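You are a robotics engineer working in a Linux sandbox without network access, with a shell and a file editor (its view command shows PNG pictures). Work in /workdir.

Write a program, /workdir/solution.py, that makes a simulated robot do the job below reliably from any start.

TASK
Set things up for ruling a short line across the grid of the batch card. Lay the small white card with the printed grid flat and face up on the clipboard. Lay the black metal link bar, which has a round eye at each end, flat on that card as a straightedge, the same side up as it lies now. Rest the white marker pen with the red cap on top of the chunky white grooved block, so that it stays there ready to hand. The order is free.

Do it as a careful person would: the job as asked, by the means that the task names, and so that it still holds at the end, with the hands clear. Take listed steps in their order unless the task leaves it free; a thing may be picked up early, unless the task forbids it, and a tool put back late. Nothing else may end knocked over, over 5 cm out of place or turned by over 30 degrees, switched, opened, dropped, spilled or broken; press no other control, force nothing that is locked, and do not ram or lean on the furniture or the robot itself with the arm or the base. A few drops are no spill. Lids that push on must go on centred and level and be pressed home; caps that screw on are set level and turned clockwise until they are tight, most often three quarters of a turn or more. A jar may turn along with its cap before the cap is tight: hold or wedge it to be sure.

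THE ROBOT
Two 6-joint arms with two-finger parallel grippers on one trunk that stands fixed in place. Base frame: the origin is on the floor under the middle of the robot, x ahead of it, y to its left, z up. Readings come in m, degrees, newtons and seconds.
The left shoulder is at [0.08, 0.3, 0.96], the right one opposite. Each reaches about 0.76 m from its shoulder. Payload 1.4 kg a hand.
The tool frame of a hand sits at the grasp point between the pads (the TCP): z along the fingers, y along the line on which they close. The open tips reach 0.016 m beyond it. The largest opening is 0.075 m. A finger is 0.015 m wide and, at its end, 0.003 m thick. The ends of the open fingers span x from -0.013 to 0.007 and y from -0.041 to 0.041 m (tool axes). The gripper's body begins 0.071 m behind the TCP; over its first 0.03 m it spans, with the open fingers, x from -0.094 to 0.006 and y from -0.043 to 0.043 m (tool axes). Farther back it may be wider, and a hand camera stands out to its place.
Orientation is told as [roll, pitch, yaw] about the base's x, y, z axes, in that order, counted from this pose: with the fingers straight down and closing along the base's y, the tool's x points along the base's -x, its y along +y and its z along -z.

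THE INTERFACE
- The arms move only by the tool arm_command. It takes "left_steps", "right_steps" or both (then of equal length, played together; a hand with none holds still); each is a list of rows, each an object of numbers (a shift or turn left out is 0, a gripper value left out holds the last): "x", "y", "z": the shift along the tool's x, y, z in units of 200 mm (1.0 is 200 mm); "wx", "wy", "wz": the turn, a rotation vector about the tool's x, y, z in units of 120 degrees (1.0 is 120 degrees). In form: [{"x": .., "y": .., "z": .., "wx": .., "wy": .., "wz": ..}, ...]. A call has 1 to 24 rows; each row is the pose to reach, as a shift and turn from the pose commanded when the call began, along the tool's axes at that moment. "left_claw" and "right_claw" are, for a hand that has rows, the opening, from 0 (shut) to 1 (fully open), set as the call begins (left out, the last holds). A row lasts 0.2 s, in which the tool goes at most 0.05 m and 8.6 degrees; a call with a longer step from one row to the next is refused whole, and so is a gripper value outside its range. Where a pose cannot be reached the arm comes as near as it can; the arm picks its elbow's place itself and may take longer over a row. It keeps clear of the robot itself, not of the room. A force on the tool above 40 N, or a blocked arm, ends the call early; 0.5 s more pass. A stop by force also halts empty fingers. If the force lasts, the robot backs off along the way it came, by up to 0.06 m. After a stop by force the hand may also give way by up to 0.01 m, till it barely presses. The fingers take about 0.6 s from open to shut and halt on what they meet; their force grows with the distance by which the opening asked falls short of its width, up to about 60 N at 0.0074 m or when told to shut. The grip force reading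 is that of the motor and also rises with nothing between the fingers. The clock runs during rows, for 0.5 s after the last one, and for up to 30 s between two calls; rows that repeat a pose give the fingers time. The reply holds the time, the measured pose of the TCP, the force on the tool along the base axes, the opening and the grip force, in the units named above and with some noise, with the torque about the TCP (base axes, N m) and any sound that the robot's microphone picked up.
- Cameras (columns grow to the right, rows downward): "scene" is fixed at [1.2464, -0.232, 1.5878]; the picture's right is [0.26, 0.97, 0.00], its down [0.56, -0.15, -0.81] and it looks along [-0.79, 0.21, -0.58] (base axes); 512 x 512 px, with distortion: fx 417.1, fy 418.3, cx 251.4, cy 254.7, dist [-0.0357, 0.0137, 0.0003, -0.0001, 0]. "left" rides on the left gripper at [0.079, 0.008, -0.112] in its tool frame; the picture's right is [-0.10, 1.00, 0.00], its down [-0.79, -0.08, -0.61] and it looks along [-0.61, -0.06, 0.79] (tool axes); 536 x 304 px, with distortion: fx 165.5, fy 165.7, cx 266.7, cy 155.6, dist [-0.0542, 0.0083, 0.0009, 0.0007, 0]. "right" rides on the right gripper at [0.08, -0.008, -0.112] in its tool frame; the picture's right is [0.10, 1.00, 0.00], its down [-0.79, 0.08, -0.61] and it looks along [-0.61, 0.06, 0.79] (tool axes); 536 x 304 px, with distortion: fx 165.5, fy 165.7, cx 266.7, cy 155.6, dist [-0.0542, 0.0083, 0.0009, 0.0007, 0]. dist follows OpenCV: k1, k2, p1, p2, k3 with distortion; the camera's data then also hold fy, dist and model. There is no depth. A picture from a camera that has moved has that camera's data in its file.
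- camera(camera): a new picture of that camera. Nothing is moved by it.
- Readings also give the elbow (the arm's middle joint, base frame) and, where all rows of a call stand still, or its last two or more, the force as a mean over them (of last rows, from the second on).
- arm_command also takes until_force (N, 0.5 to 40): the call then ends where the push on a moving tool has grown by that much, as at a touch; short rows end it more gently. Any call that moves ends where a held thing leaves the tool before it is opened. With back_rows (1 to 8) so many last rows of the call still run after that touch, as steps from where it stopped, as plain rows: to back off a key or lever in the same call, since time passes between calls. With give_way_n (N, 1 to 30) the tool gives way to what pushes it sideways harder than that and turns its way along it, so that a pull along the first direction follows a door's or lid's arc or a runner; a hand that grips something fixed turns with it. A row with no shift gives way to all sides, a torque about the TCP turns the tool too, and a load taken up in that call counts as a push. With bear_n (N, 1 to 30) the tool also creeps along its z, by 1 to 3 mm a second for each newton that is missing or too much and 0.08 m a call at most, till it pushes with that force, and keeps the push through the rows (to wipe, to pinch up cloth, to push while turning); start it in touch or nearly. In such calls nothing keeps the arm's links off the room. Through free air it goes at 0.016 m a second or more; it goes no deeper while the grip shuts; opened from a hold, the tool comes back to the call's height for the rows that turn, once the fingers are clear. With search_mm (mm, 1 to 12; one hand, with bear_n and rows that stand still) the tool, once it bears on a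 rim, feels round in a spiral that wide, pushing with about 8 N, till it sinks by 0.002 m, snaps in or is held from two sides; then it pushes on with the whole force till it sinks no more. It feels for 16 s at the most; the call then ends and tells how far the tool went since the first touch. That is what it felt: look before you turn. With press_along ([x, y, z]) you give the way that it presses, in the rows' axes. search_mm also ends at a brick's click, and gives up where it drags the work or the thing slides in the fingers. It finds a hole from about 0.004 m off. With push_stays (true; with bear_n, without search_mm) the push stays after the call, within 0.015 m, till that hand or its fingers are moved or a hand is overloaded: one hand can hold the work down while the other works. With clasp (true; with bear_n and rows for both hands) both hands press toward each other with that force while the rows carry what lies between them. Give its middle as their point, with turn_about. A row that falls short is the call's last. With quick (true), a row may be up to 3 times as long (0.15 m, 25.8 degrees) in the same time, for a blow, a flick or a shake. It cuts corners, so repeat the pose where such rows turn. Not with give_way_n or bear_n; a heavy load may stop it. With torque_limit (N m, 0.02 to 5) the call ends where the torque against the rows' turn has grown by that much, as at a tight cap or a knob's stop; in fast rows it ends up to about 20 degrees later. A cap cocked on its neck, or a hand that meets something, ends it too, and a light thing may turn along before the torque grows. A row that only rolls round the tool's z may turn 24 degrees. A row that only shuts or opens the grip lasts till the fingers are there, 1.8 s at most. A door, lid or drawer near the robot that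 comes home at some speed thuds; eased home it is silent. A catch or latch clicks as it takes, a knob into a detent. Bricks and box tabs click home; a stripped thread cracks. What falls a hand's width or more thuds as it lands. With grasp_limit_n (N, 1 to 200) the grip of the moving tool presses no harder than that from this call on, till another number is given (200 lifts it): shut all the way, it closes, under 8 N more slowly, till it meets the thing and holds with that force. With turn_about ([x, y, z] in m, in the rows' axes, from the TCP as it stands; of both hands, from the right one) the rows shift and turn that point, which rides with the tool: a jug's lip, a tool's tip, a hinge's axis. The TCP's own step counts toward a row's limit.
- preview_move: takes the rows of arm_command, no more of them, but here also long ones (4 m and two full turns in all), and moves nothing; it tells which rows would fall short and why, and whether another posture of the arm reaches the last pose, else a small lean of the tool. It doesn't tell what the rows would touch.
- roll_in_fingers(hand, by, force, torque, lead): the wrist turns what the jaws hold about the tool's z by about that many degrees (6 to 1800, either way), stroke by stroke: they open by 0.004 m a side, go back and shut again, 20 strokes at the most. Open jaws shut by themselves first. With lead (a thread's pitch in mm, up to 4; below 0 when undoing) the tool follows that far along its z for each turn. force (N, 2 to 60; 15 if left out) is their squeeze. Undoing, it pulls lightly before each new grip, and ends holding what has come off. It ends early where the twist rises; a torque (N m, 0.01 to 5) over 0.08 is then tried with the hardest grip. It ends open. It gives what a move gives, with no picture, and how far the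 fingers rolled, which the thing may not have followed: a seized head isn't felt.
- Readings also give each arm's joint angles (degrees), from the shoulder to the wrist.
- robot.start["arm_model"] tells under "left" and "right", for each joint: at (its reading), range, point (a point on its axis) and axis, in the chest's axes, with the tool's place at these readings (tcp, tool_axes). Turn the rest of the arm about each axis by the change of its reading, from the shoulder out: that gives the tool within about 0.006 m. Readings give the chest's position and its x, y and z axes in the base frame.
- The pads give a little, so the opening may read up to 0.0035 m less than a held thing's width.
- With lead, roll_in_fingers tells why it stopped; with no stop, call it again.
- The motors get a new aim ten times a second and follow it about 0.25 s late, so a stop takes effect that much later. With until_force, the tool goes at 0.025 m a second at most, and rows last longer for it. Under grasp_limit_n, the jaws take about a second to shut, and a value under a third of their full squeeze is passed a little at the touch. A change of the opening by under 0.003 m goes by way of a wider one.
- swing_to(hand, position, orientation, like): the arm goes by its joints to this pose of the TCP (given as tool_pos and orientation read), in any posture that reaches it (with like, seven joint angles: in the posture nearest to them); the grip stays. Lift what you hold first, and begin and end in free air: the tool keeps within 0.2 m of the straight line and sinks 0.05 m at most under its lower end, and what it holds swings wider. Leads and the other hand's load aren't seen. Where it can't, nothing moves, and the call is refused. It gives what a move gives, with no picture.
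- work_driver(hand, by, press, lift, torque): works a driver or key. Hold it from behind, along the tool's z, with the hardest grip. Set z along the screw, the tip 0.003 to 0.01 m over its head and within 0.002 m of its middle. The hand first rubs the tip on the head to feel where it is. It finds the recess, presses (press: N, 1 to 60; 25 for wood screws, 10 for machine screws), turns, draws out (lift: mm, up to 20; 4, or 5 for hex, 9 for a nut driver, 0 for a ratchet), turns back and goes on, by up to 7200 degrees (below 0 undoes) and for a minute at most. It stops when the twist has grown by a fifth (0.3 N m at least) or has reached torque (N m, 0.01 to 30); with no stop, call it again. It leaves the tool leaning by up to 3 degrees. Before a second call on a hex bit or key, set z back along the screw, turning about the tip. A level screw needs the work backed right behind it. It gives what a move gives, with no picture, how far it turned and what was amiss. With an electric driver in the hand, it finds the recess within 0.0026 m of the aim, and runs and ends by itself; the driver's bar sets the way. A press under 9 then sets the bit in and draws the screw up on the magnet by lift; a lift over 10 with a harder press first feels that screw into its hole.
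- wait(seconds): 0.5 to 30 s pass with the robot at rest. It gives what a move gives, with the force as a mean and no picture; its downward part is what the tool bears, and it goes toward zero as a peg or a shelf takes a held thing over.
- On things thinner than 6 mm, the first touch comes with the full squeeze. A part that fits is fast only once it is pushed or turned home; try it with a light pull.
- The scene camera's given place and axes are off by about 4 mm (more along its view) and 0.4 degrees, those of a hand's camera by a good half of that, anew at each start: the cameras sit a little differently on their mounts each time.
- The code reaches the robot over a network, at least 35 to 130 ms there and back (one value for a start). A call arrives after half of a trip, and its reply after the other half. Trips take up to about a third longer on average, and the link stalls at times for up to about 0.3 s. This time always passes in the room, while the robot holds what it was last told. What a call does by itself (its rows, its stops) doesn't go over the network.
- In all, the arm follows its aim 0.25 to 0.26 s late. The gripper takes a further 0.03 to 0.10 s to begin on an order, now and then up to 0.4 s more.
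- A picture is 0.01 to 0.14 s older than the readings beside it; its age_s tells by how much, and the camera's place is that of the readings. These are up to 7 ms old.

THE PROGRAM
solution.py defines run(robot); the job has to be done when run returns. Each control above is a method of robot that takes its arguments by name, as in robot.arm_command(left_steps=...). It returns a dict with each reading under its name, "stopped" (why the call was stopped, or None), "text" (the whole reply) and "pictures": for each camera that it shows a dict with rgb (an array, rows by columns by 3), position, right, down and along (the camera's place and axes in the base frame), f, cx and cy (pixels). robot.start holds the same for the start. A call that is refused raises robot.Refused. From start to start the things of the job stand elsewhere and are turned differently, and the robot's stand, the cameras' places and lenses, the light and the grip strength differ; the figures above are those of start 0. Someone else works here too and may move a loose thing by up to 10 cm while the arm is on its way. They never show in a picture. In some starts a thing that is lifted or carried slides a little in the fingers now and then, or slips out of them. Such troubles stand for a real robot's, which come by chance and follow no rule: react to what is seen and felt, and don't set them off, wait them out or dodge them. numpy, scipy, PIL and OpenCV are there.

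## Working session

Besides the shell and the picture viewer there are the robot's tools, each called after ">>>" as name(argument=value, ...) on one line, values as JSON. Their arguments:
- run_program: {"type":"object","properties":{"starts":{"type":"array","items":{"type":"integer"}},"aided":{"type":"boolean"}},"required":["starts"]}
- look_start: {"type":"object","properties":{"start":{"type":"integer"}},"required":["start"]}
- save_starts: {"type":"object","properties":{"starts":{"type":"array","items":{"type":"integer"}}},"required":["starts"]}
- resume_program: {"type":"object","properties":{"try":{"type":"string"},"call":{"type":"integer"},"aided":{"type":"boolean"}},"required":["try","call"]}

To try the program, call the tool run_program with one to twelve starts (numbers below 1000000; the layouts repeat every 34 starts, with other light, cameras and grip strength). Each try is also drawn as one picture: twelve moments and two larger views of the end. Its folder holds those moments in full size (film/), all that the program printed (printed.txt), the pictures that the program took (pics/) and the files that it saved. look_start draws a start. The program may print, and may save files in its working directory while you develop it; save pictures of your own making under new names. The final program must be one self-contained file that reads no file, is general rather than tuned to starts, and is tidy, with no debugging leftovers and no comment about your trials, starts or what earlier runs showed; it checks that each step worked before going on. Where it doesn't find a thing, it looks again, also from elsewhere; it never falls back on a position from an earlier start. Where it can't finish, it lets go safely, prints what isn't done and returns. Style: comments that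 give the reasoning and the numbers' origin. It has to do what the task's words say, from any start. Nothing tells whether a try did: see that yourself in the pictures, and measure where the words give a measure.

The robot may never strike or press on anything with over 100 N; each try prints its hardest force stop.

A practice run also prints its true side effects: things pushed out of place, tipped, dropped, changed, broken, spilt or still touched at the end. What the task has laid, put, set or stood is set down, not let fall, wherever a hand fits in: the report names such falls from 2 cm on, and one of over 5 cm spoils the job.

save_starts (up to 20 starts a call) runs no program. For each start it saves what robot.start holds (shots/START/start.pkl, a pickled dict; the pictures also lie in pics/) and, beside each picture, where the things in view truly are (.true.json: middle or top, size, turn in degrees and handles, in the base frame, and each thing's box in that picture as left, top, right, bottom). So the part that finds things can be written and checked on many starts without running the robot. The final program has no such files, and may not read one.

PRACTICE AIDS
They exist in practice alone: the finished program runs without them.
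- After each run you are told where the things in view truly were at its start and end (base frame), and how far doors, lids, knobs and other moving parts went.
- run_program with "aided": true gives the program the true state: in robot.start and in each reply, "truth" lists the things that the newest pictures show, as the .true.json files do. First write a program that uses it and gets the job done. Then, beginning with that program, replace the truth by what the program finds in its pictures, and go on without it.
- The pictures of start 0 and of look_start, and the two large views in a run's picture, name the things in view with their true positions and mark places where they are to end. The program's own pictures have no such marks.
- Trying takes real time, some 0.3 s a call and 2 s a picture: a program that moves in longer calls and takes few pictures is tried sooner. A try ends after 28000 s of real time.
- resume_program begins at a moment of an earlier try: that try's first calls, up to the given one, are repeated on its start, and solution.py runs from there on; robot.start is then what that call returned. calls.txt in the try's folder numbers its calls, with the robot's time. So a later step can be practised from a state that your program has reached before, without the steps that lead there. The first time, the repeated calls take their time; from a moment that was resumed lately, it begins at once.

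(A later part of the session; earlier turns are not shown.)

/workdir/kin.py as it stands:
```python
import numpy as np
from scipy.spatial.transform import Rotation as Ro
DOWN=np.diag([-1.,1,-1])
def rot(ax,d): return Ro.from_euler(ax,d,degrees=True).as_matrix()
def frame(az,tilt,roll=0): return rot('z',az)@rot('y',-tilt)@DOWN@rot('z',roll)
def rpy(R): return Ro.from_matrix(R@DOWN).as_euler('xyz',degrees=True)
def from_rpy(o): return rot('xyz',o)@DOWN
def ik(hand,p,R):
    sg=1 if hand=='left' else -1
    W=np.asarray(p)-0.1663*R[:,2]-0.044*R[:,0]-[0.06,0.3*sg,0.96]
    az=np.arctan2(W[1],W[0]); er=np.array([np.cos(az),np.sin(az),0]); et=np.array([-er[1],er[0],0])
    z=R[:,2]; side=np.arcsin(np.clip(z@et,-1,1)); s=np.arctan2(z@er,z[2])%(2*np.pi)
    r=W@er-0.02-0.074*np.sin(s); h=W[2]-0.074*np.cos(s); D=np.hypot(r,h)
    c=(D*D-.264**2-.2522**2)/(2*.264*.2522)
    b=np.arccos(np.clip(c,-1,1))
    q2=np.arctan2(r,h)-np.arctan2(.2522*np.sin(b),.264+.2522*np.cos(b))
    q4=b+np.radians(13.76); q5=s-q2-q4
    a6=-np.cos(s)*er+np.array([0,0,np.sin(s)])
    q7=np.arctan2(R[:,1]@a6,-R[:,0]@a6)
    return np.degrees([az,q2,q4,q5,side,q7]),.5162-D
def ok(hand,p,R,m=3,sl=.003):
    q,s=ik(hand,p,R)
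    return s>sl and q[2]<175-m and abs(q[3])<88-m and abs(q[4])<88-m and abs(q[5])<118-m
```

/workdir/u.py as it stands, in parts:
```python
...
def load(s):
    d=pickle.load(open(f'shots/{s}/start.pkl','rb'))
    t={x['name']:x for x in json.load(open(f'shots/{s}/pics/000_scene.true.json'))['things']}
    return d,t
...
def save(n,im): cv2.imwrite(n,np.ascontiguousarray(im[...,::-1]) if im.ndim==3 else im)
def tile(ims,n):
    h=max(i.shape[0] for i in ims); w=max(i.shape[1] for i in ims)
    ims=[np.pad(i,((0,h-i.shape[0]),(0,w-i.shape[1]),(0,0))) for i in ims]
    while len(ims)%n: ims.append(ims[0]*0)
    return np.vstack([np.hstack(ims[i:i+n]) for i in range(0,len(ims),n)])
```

View /workdir/v/a.png

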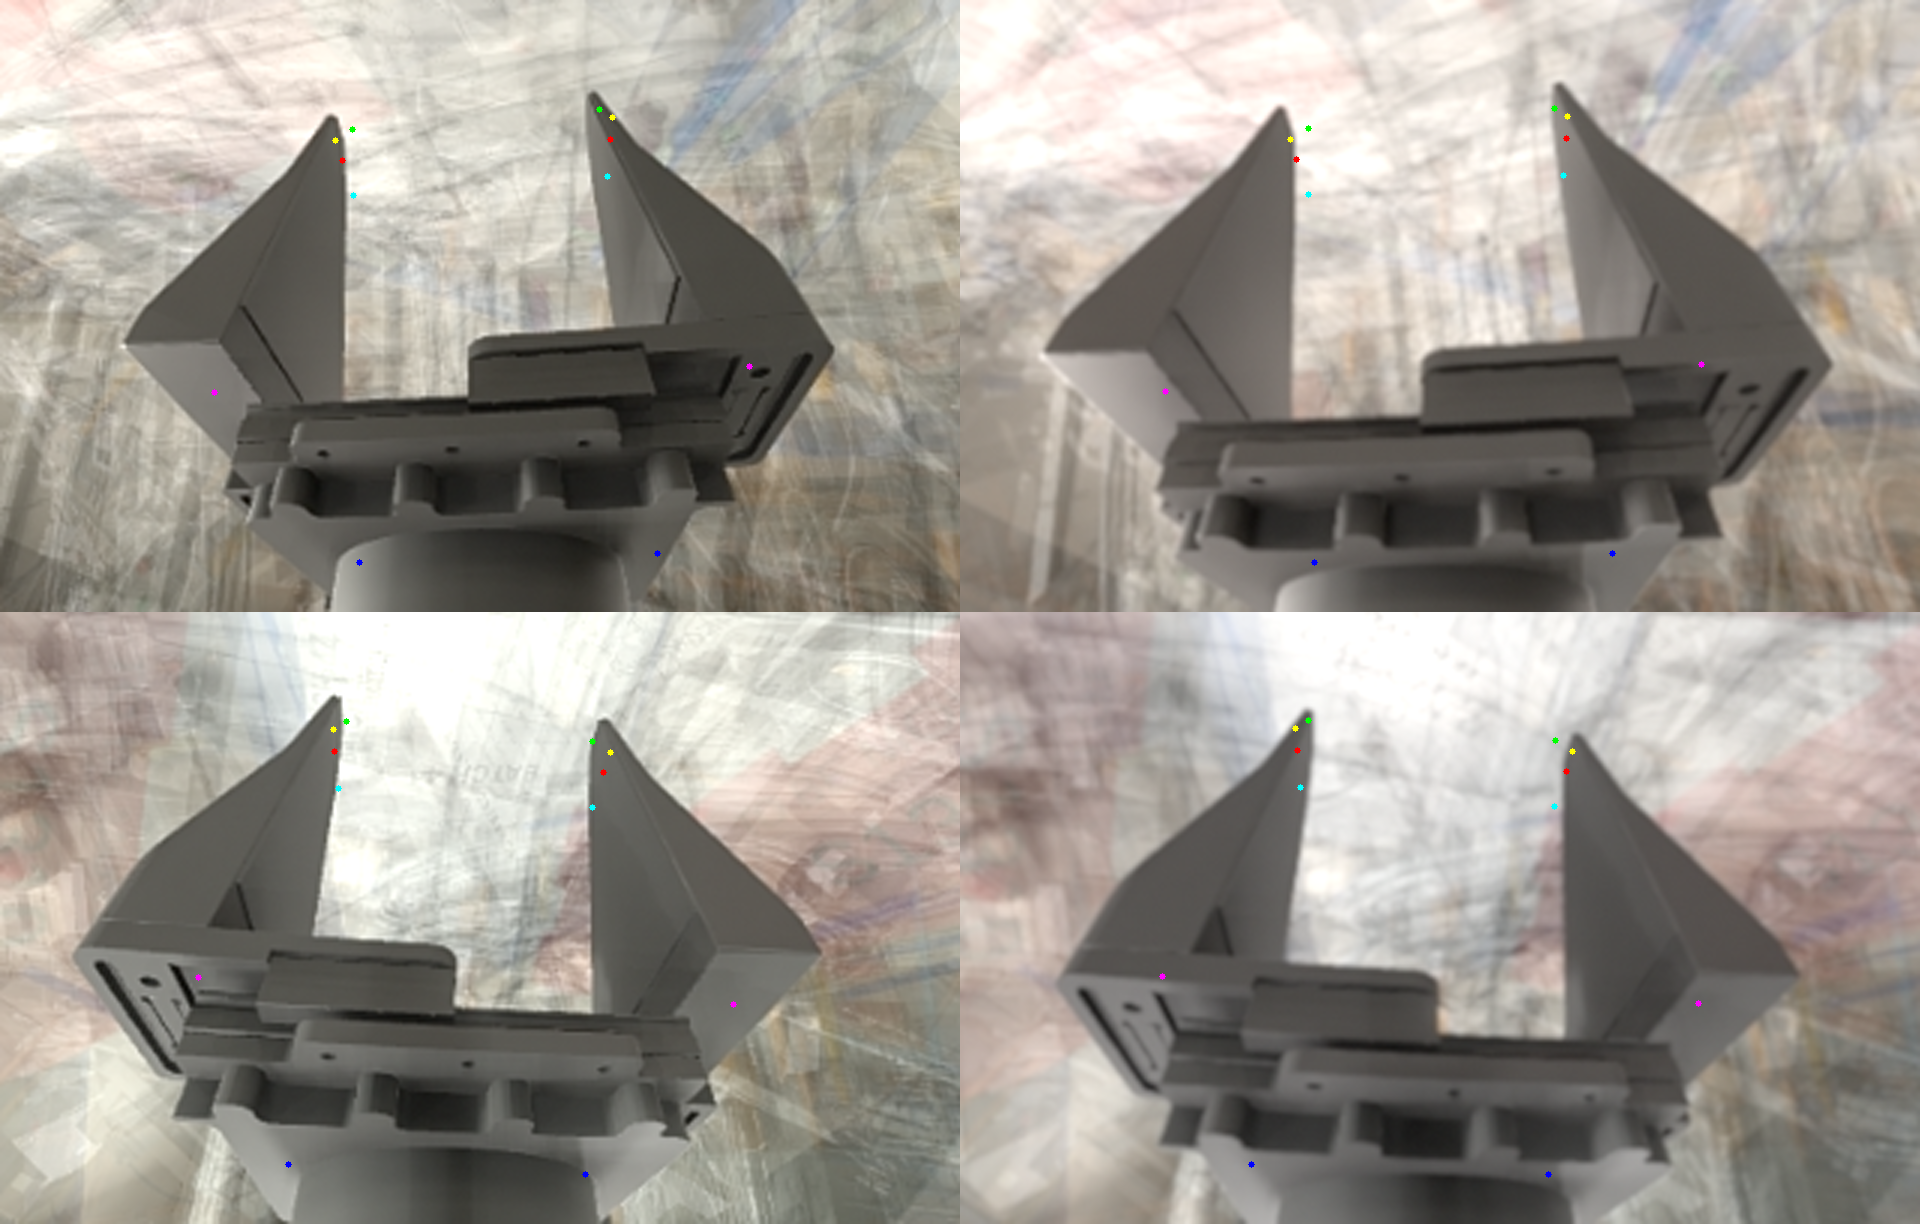

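```bash
cd /workdir; cat > ef.py <<'E'
from u import *
from kin import *
from scipy.optimize import least_squares
np.set_printoptions(precision=4,suppress=True,linewidth=200)
def pr(p,P):
    d=P-p['position']; z=d@p['along']; zz=np.maximum(z,.01); x=d@p['right']/zz; y=d@p['down']/zz
    k1,k2,p1,p2,_=p['dist']; r2=np.minimum(x*x+y*y,6); g=1+k1*r2+k2*r2*r2
    uv=np.stack([p['f']*(x*g+2*p1*x*y+p2*(r2+2*x*x))+p['cx'],p['fy']*(y*g+p1*(r2+2*y*y)+2*p2*x*y)+p['cy']],-1)
    uv[(z<.02)|(r2>=6)]=-1000; return uv
def samp(im,uv,**k):
    s=uv.shape[:-1]; u=uv.reshape(-1,s[-1],2).astype(np.float32)
    return cv2.remap(im,u[...,0],u[...,1],cv2.INTER_LINEAR).reshape(s+im.shape[2:])
def gmask(p,t,R,w):
    m=np.full(p['rgb'].shape[:2],1,np.uint8)
    for sg in(-1,1):
        P=np.array([(.008,w/2-.002,.019),(.008,w/2+.005,.019),(.011,w/2+.025,-.062),(-.07,w/2-.002,-.06),(-.01,w/2-.002,.012),(-.02,w/2+.025,-.08)])*[1,sg,1]
        cv2.fillConvexPoly(m,cv2.convexHull(pr(p,t+P@R.T).astype(np.int32)),0)
    P=np.array([(x,sg*y,z) for sg in(-1,1) for x,y,z in((.008,.046,-.058),(-.02,.06,-.095),(-.02,.04,-.14))])
    cv2.fillConvexPoly(m,cv2.convexHull(pr(p,t+P@R.T).astype(np.int32)),0)
    m[:3]=m[-3:]=0; m[:,:3]=m[:,-3:]=0
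    return cv2.erode(m,np.ones((5,5))).astype(np.float32)
G0=dict(front=.5,left=.408,band=.03,pw=.105,p0=-.156,p1=.145,pz=.004,H=.055,h2=.064,h3=.070,ex=.058,mx=.038,y2=-.003,px=.018,py0=.012,L=.107,W=.04,b2=.492,tag0=-.175,tag1=-.015,tagx=.518,post0=.505,post1=.555,posty=.50)
def model(T,g):
    o=np.array(T['red tag']['centre'])-[.493,-.095,.879]; o[2]=.9; S=[]
    def add(a,b,pol,M=lambda P:P+o,st=.012):
        a,b=np.array(a,float),np.array(b,float); S.append((M(a),M(b),pol,st))
    def fr(n):
        c=np.array(T[n]['centre']); c[2]=.9; R=rot('z',T[n]['yaw']); return lambda P:R@P+c
    def rect(x0,x1,y0,y1,z,pol,M,st=.012):
        c=[(x0,y0,z),(x1,y0,z),(x1,y1,z),(x0,y1,z)]
        for i in range(4): add(c[i],c[(i+1)%4],pol,M,st)
    f,l=g['front'],g['left']
    for a,b in((l,-.01),(-.18,-.75)):
        add((f,a,0),(f,b,0),1); add((f,a,-g['band']),(f,b,-g['band']),0,st=.03)
    add((1.1,l,0),(f,l,0),1,st=.02)
    add((.57,g['b2'],0),(.9,g['b2'],0),1,st=.03)
    for x in('post0','post1'): add((g[x],g['posty'],-.3),(g[x],g['posty'],.3),0,st=.03)
    rect(-g['pw'],g['pw'],g['p0'],g['p1'],g['pz'],1,fr('clipboard'))
    rect(-.0635,.0635,-.038,.038,.0015,1,fr('index card'))
    B=fr('white nest block')
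    rect(g['ex'],g['L'],-g['W'],g['W'],g['H'],0,B); rect(-g['L'],-g['ex'],-g['W'],g['W'],g['H'],0,B)
    rect(-g['mx'],g['mx'],g['y2'],g['W'],g['h2'],0,B); rect(-g['px'],g['px'],g['py0'],g['W'],g['h3'],0,B)
    add((-g['mx'],-g['W'],g['H']),(g['mx'],-g['W'],g['H']),0,B)
    add((.5,g['tag0'],.001),(g['tagx'],g['tag0'],.001),-1,st=.004); add((g['tagx'],g['tag1'],.001),(.5,g['tag1'],.001),-1,st=.004)
    return S
def points(T,g):
    P=[];D=[];pol=[]
    for (a,b,p,st),(a0,b0,_,_) in zip(model(T,g),model(T,G0)):
        n=max(1,int(np.linalg.norm(b0-a0)/st))
        for s in (np.arange(n)+.5)/n: P.append(a+s*(b-a)); D.append((b-a)/np.linalg.norm(b-a)); pol.append(p)
    return np.array(P),np.array(D),np.array(pol)
def back(P,e,t):  # true world -> world as read
    return (P-t-e[3:]/1000)@Ro.from_rotvec(e[:3],degrees=True).as_matrix()+t
def fit(p,t,R,w,T):
    P,D,pol=points(T,G0); m=gmask(p,t,R,w)
    I=cv2.GaussianBlur(np.sqrt(p['rgb'][...,:2].astype(np.float32).mean(-1)+4),(0,0),.7)
    gx,gy=cv2.Sobel(I,-1,1,0)/8,cv2.Sobel(I,-1,0,1)/8; mag=np.hypot(gx,gy)
    def nrm(e):
        uv=pr(p,back(P,e,t)); d=pr(p,back(P+D*.001,e,t))-uv; d/=np.linalg.norm(d,axis=1)[:,None]+1e-9
        return uv,np.stack([d[:,1],-d[:,0]],1)
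    def resp(uv,n):
        a,b=samp(gx,uv),samp(gy,uv); g=a*n[...,0]+b*n[...,1]; mg=np.hypot(a,b)+1e-6
        return g,np.abs(g/mg)**8,samp(m,uv)
    def meas(e,r):
        uv,n=nrm(e); s=np.arange(-r,r+.1,.5)
        g,al,v=resp(uv[:,None]+s[None,:,None]*n[:,None],n[:,None])
        g=np.where(pol[:,None]==0,abs(g),np.maximum(g*pol[:,None],0))
        pk=np.zeros_like(g,bool); pk[:,1:-1]=(g[:,1:-1]>=g[:,:-2])&(g[:,1:-1]>g[:,2:])
        q=g/(g+.2)*al*v*pk*np.exp(-s**2/(2*(r*.6)**2)); k=q.argmax(1); i=np.arange(len(k))
        return uv+s[k][:,None]*n,n,q[i,k]*(g[i,k]>.06),v[:,len(s)//2]
    def refine(e):
        for r in(7,5,4,3,2.5,2):
            z,n,wt,v=meas(e,r)
            f=lambda x:((pr(p,back(P,x,t))-z)*n).sum(1)
            for _ in range(2):
                r0=f(e); J=np.stack([(f(e+np.eye(6)[i]*.01)-r0)/.01 for i in range(6)],1); J[abs(J).max(1)>50]=0
                W=wt/(1+(r0/(r*.35))**2)**2; pri=np.diag([1/25]*3+[1/64]*3)*.3
                e=e-np.linalg.solve(J.T@(J*W[:,None])+pri,J.T@(W*r0)+pri@e)
        z,n,wt,v=meas(e,2); return wt.sum(),v.sum(),e,z,n,wt
    uv0,n0=nrm(np.zeros(6)); ang=np.arctan2(n0[:,1],n0[:,0]); 
    E=np.array([cv2.GaussianBlur(cv2.dilate((np.maximum((gx*np.cos(a)+gy*np.sin(a))/(mag+1e-6),0)**10*mag/(mag+.3)*m).astype(np.float32),np.ones((5,5))),(0,0),2) for a in np.arange(16)*np.pi/8])
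    b=np.round(ang/(np.pi/8)).astype(int)%16
    gr=np.arange(-9,9.1,1.5); H=np.array([(a,b_,c,0,0,0) for a in gr for b_ in gr for c in gr])
    U=pr(p,np.einsum('nj,hjk->hnk',P-t,Ro.from_rotvec(H[:,:3],degrees=True).as_matrix())+t).round().astype(int)
    x,y=U[...,0].clip(0,535),U[...,1].clip(0,303); ins=(x==U[...,0])&(y==U[...,1])
    a,c=E[b,y,x],E[(b+8)%16,y,x]; sc=(np.where(pol>0,a,np.where(pol<0,c,np.maximum(a,c)*.7))*ins).sum(1)
    out=[];used=[]
    for i in np.argsort(-sc):
        if all(np.linalg.norm(H[i]-u)>2.5 for u in used):
            used.append(H[i]); out.append(refine(H[i]))
            if len(used)>=8: break
    return max(out,key=lambda o:o[0])
def views(path):
    L=pickle.load(open(path,'rb')); T={t['name']:t for t in L[0][2]['truth']}
    for n,k,r in L:
        if 'left_tool_pos' in r and n!='camera': last=r
        if n=='camera' and k['camera']!='scene':
            h=k['camera']; yield h,r['pictures'][h],np.array(last[h+'_tool_pos']),from_rpy(last[h+'_orientation']),last[h+'_width'],T,last
if __name__=='__main__':
    res=[]
    for s in(2,4,11,21):
        ims=[]
        for h,p,t,R,w,T,last in views(f'runs/005_start{s}/log.pkl'):
            sc,nv,e,z,n,wt=fit(p,t,R,w,T); res.append((s,h,p,t,R,T,e,z,n,wt,sc/nv))
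            print(s,h[0],ik(h,t,R)[0].round().astype(int),f'{sc:.0f}/{nv:.0f}',e.round(1),(R.T@e[:3]).round(1),(R.T@e[3:]).round(1))
            im=p['rgb'].copy()
            for uv,ww in zip(pr(p,back(points(T,G0)[0],e,t)),wt): cv2.circle(im,tuple(uv.round().astype(int)),1,(0,255,0) if ww>.1 else (255,0,255),-1)
            ims.append(im[::-1,::-1])
        save(f'v/f{s}.png',tile(ims[:10]+ims[11:],4))
    pickle.dump(res,open('v/res.pkl','wb'))
E
time python3 ef.py
```

```text
2 l [-3 21 65 64  2 -3] 37/65 [-0.3  1.2  1.6 -3.   6.7 -5.8] [-0.5  1.2 -1.5] [5.5 6.8 3.5]
2 l [-14  30  55  75   1  -3] 46/78 [-0.3  1.2  1.5 -5.2  7.1  0.3] [-0.1  1.1 -1.6] [ 5.8  6.  -2.4]
2 l [-12  26  60  50   1  -1] 71/119 [-0.1  2.1  1.5 -5.9  4.3 -6.7] [-0.7  2.  -1.4] [9.4 3.3 0.3]
2 l [-12  35  49  66   6  79] 16/51 [-6.5  2.  -0.9 -3.  -8.8 -2. ] [ 2.  -6.1 -2.5] [-8.8 -3.7  0.2]
2 l [ -5  30  62  54  -3 -86] 46/85 [  6.2   1.6   1.5  -7.  -12.8   5.7] [-2.6 -5.7  2.1] [13.8  0.6 -7.3]
2 l [-10  42  45  51   0   0] 41/82 [-0.8  3.7  3.3 -2.5  6.4 -1.6] [-1.2  3.5 -3.4] [ 3.7  5.9 -1.2]
2 l [-27  40  49  52   1  -2] 58/121 [-0.5  2.4  2.9 -5.1 -0.3 -1.8] [-0.6  1.9 -3.2] [ 4.6 -2.5 -1.4]
2 l [-30  49  45  43   0   0] 25/51 [-6.1 -2.7 -0.7 -0.3 12.5 -5.2] [ 3.4 -5.4 -2.2] [ 8.3 10.7 -0.4]
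2 l [-33  49  43  64   1  -2] 41/139 [ 6.7  7.3  6.3 -0.9 -2.4  1.3] [-4.5  9.6 -5. ] [-0.9 -2.5 -1. ]
2 l [-25  44  49  64   0 -60] 49/92 [ 0.4  0.4  1.4 -5.1  7.9 -4.8] [-0.9 -0.3 -1.2] [ 0.3 10.5  1.1]
2 l [-3 22 64 63  1 -3] 36/65 [-0.5  1.3  1.6 -3.9  7.6 -4. ] [-0.4  1.3 -1.6] [5.3 7.6 1.5]
2 r [ 3 21 66 68 -2  3] 122/219 [ 0.4  0.1 -1.8 -0.3  1.1 -0.2] [0.4 0.2 1.8] [0.4 1.1 0.1]
2 r [ 3 35 59 67 -1  3] 83/146 [-0.2 -0.3 -2.3 -0.6  1.8 -0.1] [ 1.  -0.3  2.1] [ 0.6  1.8 -0.1]
2 r [ 3 36 64 55 -1  3] 65/209 [  8.5   2.5   5.3  -2.5 -11.    4.7] [-9.9  2.6 -1.1] [  0.2 -10.9  -5.4]
2 r [ 12  36  58  68  -4 -78] 25/39 [ 0.9 -1.2 -2.3 -7.   0.5 -4.4] [ 1.2 -0.1  2.5] [-0.5  8.1  1.9]
2 r [ 1 27 72 56 -1 91] 26/36 [ 0.2 -0.8 -1.6  0.3 -5.1 -8.2] [-0.8 -0.4  1.5] [-5.1 -3.1  7.6]
2 r [ -5  -9 143 -19   5  88] 18/30 [ 1.2  1.5 -1.5  1.3 -1.2 -1.1] [ 1.5 -0.9  1.7] [-1.2 -0.5  1.6]
2 r [ 22  20 109  -9   3  88] 26/66 [ 0.2  4.9  7.6 -7.4  3.2  4.2] [ 4.4  7.7 -1.8] [ 6.   1.  -6.7]
2 r [27 37 56 46 -1  2] 93/206 [ 0.2  0.1 -1.5  0.6  0.1 -3.9] [0.9 0.  1.3] [ 2.1 -0.2  3.3]
2 r [ 34  22 105  -6  -7 -85] 23/25 [ 0.3  2.7 -0.8 -0.2 -0.  -1.8] [-2.3  0.   1.7] [-0.1  1.6  0.7]
2 r [ 3 22 66 67 -2  2] 119/216 [ 0.3  0.2 -1.8 -0.1  1.4 -0.8] [0.4 0.2 1.8] [0.4 1.4 0.7]
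4 l [-3  9 81 60  2 -3] 43/70 [ 0.6 -0.7 -3.7 -9.2 -0.1 -0.1] [ 1.3 -0.7  3.6] [ 8.  -0.1 -4.6]
4 l [-15  17  73  70   2  -5] 62/93 [-0.2 -0.5 -3.3 -8.8  0.9  2.8] [ 1.3 -0.6  3.1] [ 7.3 -0.6 -5.7]
4 l [-13  14  76  46   2  -2] 63/107 [ 2.4 -0.2 -3.4 -3.1 -2.8 -3.1] [0.7 0.2 4.1] [ 4.  -3.3  0.4]
4 l [-14  21  71  59   7  78] 13/21 [ 0.2  1.7 -3.6  7.1  3.6 -2.6] [ 1.7 -1.7  3.2] [3.6 4.8 5.9]
4 l [ -6  17  80  49  -2 -87] 49/96 [-0.3  1.6 -3.2 -3.  -7.   7.3] [-1.5  2.3  2.3] [ 7.4 -2.7 -7. ]
4 l [-11  27  69  42   1  -1] 36/68 [ 2.7  1.8 -1.3  2.8 -0.8 -3. ] [-0.8  2.3  2.5] [-0.2 -0.3  4.2]
4 l [-31  27  70  43   3  -4] 37/96 [ 0.8  0.4 -3.7 -9.5  3.9  3.4] [2.  0.7 3.2] [ 5.7 -0.6 -9.2]
4 l [-33  36  68  34   2  -2] 21/81 [ 7.8  7.8  4.7 -2.1  1.7 -0.3] [-5.3 10.7 -1.5] [ 2.2  0.4 -1.6]
4 l [-36  35  67  55   2  -5] 33/107 [ 6.5  7.4  1.5 -4.4 -1.3  6.6] [-2.4  9.7 -0.6] [ 0.2 -3.3 -7.3]
4 l [-28  30  71  55   2 -63] 56/107 [ 1.1 -0.9 -2.9 -5.1 -3.3 -3.5] [ 0.3 -0.2  3.2] [6.6 1.2 1.8]
4 l [-3 10 80 60  2 -3] 43/70 [ 0.6 -0.9 -3.8 -9.9  0.3  0.3] [ 1.4 -0.9  3.6] [ 8.4  0.3 -5.2]
4 r [ 3  9 82 64 -1  3] 111/204 [-0.8  2.7 -1.3 -1.3 -0.9 -7.5] [1.3 2.7 0.9] [ 4.4 -1.   6.2]
4 r [ 3 21 79 60 -1  3] 69/219 [  6.8   3.6   5.7  -1.2 -10.1  -3.7] [-8.3  3.6 -3.1] [  2.3 -10.1   3.1]
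4 r [ 3 23 83 48 -1  3] 63/200 [ 6.8  7.1  6.2 -4.9 -4.2  5.4] [-8.8  7.2 -2.6] [ 2.  -4.2 -7. ]
4 r [ 14  23  77  61  -4 -77] 25/48 [ -1.3   2.4  -1.2  -2.   -4.3 -10. ] [-2.4  1.7  0.6] [4.3 5.2 8.8]
4 r [ 1 15 89 52 -1 91] 24/33 [  4.1   1.1  -0.9  -2.8  -8.2 -11.8] [1.1 3.3 2.5] [-8.2 -7.5  9.6]
4 r [ -6 -22 152 -14   6  87] 16/29 [-1.7  6.6 -2.7  5.6  9.1 -9.4] [ 6.6 -3.2 -0.3] [ 9.1 -6.1  9.1]
4 r [ 24  11 120 -12   1  90] 22/34 [-1.5  6.   0.4  1.2  5.  -3.4] [6.1 0.9 0.9] [ 4.  -1.4  4.4]
4 r [30 25 76 39 -3  4] 88/210 [-2.8  2.2 -1.6  0.2 -9.2 -7.8] [2.3 3.2 0.2] [ 7.8 -8.5  3.5]
4 r [ 38  13 116  -8 -11 -83] 21/28 [ 3.1 -0.8  0.2  0.8  0.   0.5] [ 2.  -1.4  2. ] [ 0.3 -0.8  0.4]
4 r [ 3 10 82 64 -1  3] 104/201 [-0.8  3.3 -1.1 -1.9 -0.7 -4.9] [1.2 3.3 0.6] [ 3.7 -0.7  3.7]
11 l [-3 21 66 63  2 -3] 38/68 [ 2.3  1.7  2.3 -5.2 -1.2 -2.1] [-3.1  1.7 -0.8] [ 5.6 -1.2 -0.8]
11 l [-13  30  55  75   1  -3] 45/80 [ 3.1  1.7  2.4 -2.7  1.6  0.8] [-3.4  2.2 -1.3] [ 2.5  1.1 -1.8]
11 l [-12  26  60  50   1  -1] 68/118 [ 2.1  2.8  2.8 -2.4 -1.  -6.5] [-3.1  3.1 -0.9] [ 6.1 -1.4  3.1]
11 l [-12  34  50  65   6  79] 14/52 [-9.   4.2  0.8 -4.9 -1.3  1.4] [ 4.1 -7.3 -5.2] [-1.3 -3.6 -3.7]
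11 l [ -5  30  62  54  -2 -86] 39/79 [ 2.7  3.8  2.7 -0.9  6.1 -3.9] [-4.2 -3.2 -1.1] [-5.9  3.8  2.2]
11 l [-10  42  44  51   0   0] 44/80 [ 2.1  3.   3.1  0.8  1.3 -6.3] [-3.3  3.3 -1.2] [3.8 1.4 5. ]
11 l [-27  41  49  52   1  -2] 50/125 [ 2.4  2.5  2.7 -3.7  3.6 -2.8] [-2.6  3.3 -1.4] [ 5.6  1.6 -0.9]
11 l [-30  50  45  43   0   0] 23/65 [-4.6 -3.1  5.4  1.6  6.3 -4.4] [-1.8 -5.  -5.7] [4.2 6.3 2.1]
11 l [-32  48  44  64   1  -2] 42/130 [ 5.3  3.   4.1  2.5  3.7 -4.3] [-4.5  5.2 -2.5] [1.4 4.5 4. ]
11 l [-25  44  48  64   0 -60] 53/94 [ 3.7  1.5  2.6 -0.9 -0.3 -4.5] [-4.3 -1.6 -1.3] [1.9 1.8 3.8]
11 l [-3 22 64 64  1 -2] 34/66 [ 2.5  2.1  2.8 -3.8  0.1 -3.6] [-3.6  2.  -1.2] [5.1 0.1 1.3]
11 r [ 3 21 67 68 -2  3] 126/230 [-0.7 -4.4  0.1 -1.2  5.1  2.5] [ 0.5 -4.4 -0.4] [ 0.1  5.1 -2.8]
11 r [ 3 35 59 67 -1  3] 94/170 [-0.7 -3.9  0.4 -2.   4.7  4.3] [ 0.5 -3.9 -0.6] [ 0.4  4.7 -4.8]
11 r [ 3 36 64 55 -1  2] 66/191 [ 5.9 -5.7  6.3  2.7 -0.1 -0.4] [-8.  -5.7 -3.1] [-2.2 -0.1  1.5]
11 r [ 12  35  58  67  -4 -78] 27/38 [ 0.1 -5.3  0.6 -9.1  4.5  5.5] [ 5.3 -0.3 -0.6] [-4.5  6.8 -8.2]
11 r [ 1 27 72 56 -1 91] 23/32 [-0.3 -4.5  0.6 -0.3 -1.2  1.2] [-4.5 -0.1 -0.6] [-1.2  0.2 -1.2]
11 r [ -5  -9 143 -20   5  88] 13/21 [-2.7 -3.1  1.   0.8 -0.  10.7] [-3.1 -0.3 -2.9] [ 0.  10.  -3.8]
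11 r [ 22  20 108  -9   3  88] 20/56 [-0.9 -4.1  8.7  2.1 -3.3 -2.4] [-3.3  6.3 -6.6] [-3.9 -1.8  1.6]
11 r [27 37 57 45 -1  2] 104/211 [ 1.  -3.7  0.4 -5.3  8.2  7.9] [ 0.2 -3.8 -0.7] [-4.   9.7 -6.9]
11 r [ 34  21 105  -6  -7 -85] 24/29 [  1.4  -4.4   0.4 -11.    4.    4.6] [ 4.6 -0.1 -0.8] [-8.3  0.2 -9.4]
11 r [ 3 22 66 67 -2  3] 126/226 [-0.5 -4.1  0.3 -1.1  4.3  3.6] [ 0.3 -4.1 -0.5] [-0.5  4.3 -3.7]
21 l [ 5  9 81 60 -2  4] 39/64 [ 1.  -4.3 -5.1 -5.5  9.6  7.2] [ 1.7 -4.3  4.9] [ 1.2  9.7 -8.9]
21 l [-8 14 77 68 -1  2] 50/88 [ 1.3 -3.  -4.7  1.8  1.6  4.4] [-0.1 -2.7  5.1] [-2.9  1.9 -3.6]
21 l [-6 12 78 46 -3  3] 61/112 [ 4.2 -2.1 -3.   2.2 -1.4  3.6] [-1.2 -1.3  5.3] [-4.2 -1.  -0.9]
21 l [-6 18 75 57  3 84] 21/40 [ 2.2 -1.  -3.4  4.  -8.5  4.6] [-1.   0.2  4.1] [-8.5  5.7 -2. ]
21 l [  1  16  80  50  -6 -80] 47/87 [-0.3  1.  -3.8  1.7 13.3 -0.8] [-0.9  2.5  2.9] [-13.4   1.    0.4]
21 l [-5 25 72 41 -4  4] 41/79 [ 3.5 -2.  -3.  -5.9  2.3  5.9] [-0.8 -1.3  4.8] [ 0.7  1.3 -8.6]
21 l [-24  21  78  42  -1   1] 38/94 [ 2.1 -3.6 -3.3  5.6 -8.5  1.6] [-0.6 -2.3  4.7] [-7.7 -5.2  4.4]
21 l [-28  30  78  30  -1   1] 25/105 [ 4.1 -2.2  5.9 -9.7  1.5  0.8] [-7.4  0.1 -1.3] [ 6.3 -3.4 -6.7]
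21 l [-31  28  77  51   0   0] 35/141 [ 8.6 -3.7  1.5 -3.9 -2.7  6.2] [-9.1  1.1  2.5] [-0.7 -4.3 -6.5]
21 l [-22  25  78  52  -1 -57] 64/107 [ 2.4 -2.4 -3.9  2.1  2.6 -4.2] [ 0.4 -1.7  4.9] [-2.2  2.6  4.2]
21 l [ 5 10 80 60 -2  4] 39/62 [ 0.6 -4.  -5.2 -7.  10.2 11.6] [ 2.1 -4.1  4.7] [  0.2  10.3 -13.4]
21 r [11 11 80 65 -4 10] 106/208 [ 0.2  0.2 -3.6 -0.1 -3.5 -5.7] [1.4 0.2 3.4] [ 2.4 -3.5  5.1]
21 r [10 23 77 61 -4 10] 64/225 [  7.6   1.4   4.1  -3.6 -15.2   3. ] [-8.5  1.4 -1.3] [  2.4 -15.2  -4. ]
21 r [10 25 81 49 -4  9] 56/196 [ 8.8  2.7  5.   0.2 -9.8 -3.4] [-10.1   2.7  -0.7] [ 1.2 -9.8  3.1]
21 r [ 21  26  71  64  -7 -70] 25/36 [ -1.8  -2.8  -3.2  -6.6  -4.5 -12.2] [2.8 2.7 2.4] [ 4.6 10.3  9.2]
21 r [ 9 16 87 52 -4 98] 27/37 [ -0.5  -0.6  -3.2  -0.6  -2.4 -12.3] [-0.6 -1.8  2.7] [-2.3 -5.7 10.9]
21 r [  7 -22 152 -14  -6  93] 17/30 [ 0.3  2.1 -2.8  5.2  4.6 -6.6] [ 2.1 -2.4  1.5] [ 4.5 -3.8  7.6]
21 r [ 31  16 115 -11  -6  93] 21/62 [ 0.4  5.7  8.  -5.4  0.2  0. ] [ 5.   8.3 -1.5] [ 2.4 -2.4 -4.2]
21 r [36 32 65 43 -6  8] 90/206 [ 0.3  0.3 -3.   2.4 -2.6 -8.6] [1.6 0.1 2.5] [ 4.7 -3.5  7.2]
21 r [ 44  20 107  -5 -16 -80] 21/24 [ 1.2  2.9 -1.8  4.   0.1 -2.4] [-2.2  0.4  2.9] [1.6 0.2 4.4]
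21 r [12 12 80 64 -5 10] 106/203 [ 0.2  0.2 -3.3  0.3 -2.2 -6.4] [1.2 0.2 3.1] [ 2.4 -2.1  6. ]
real	0m28.857s
user	0m25.165s
sys	0m2.218s
```

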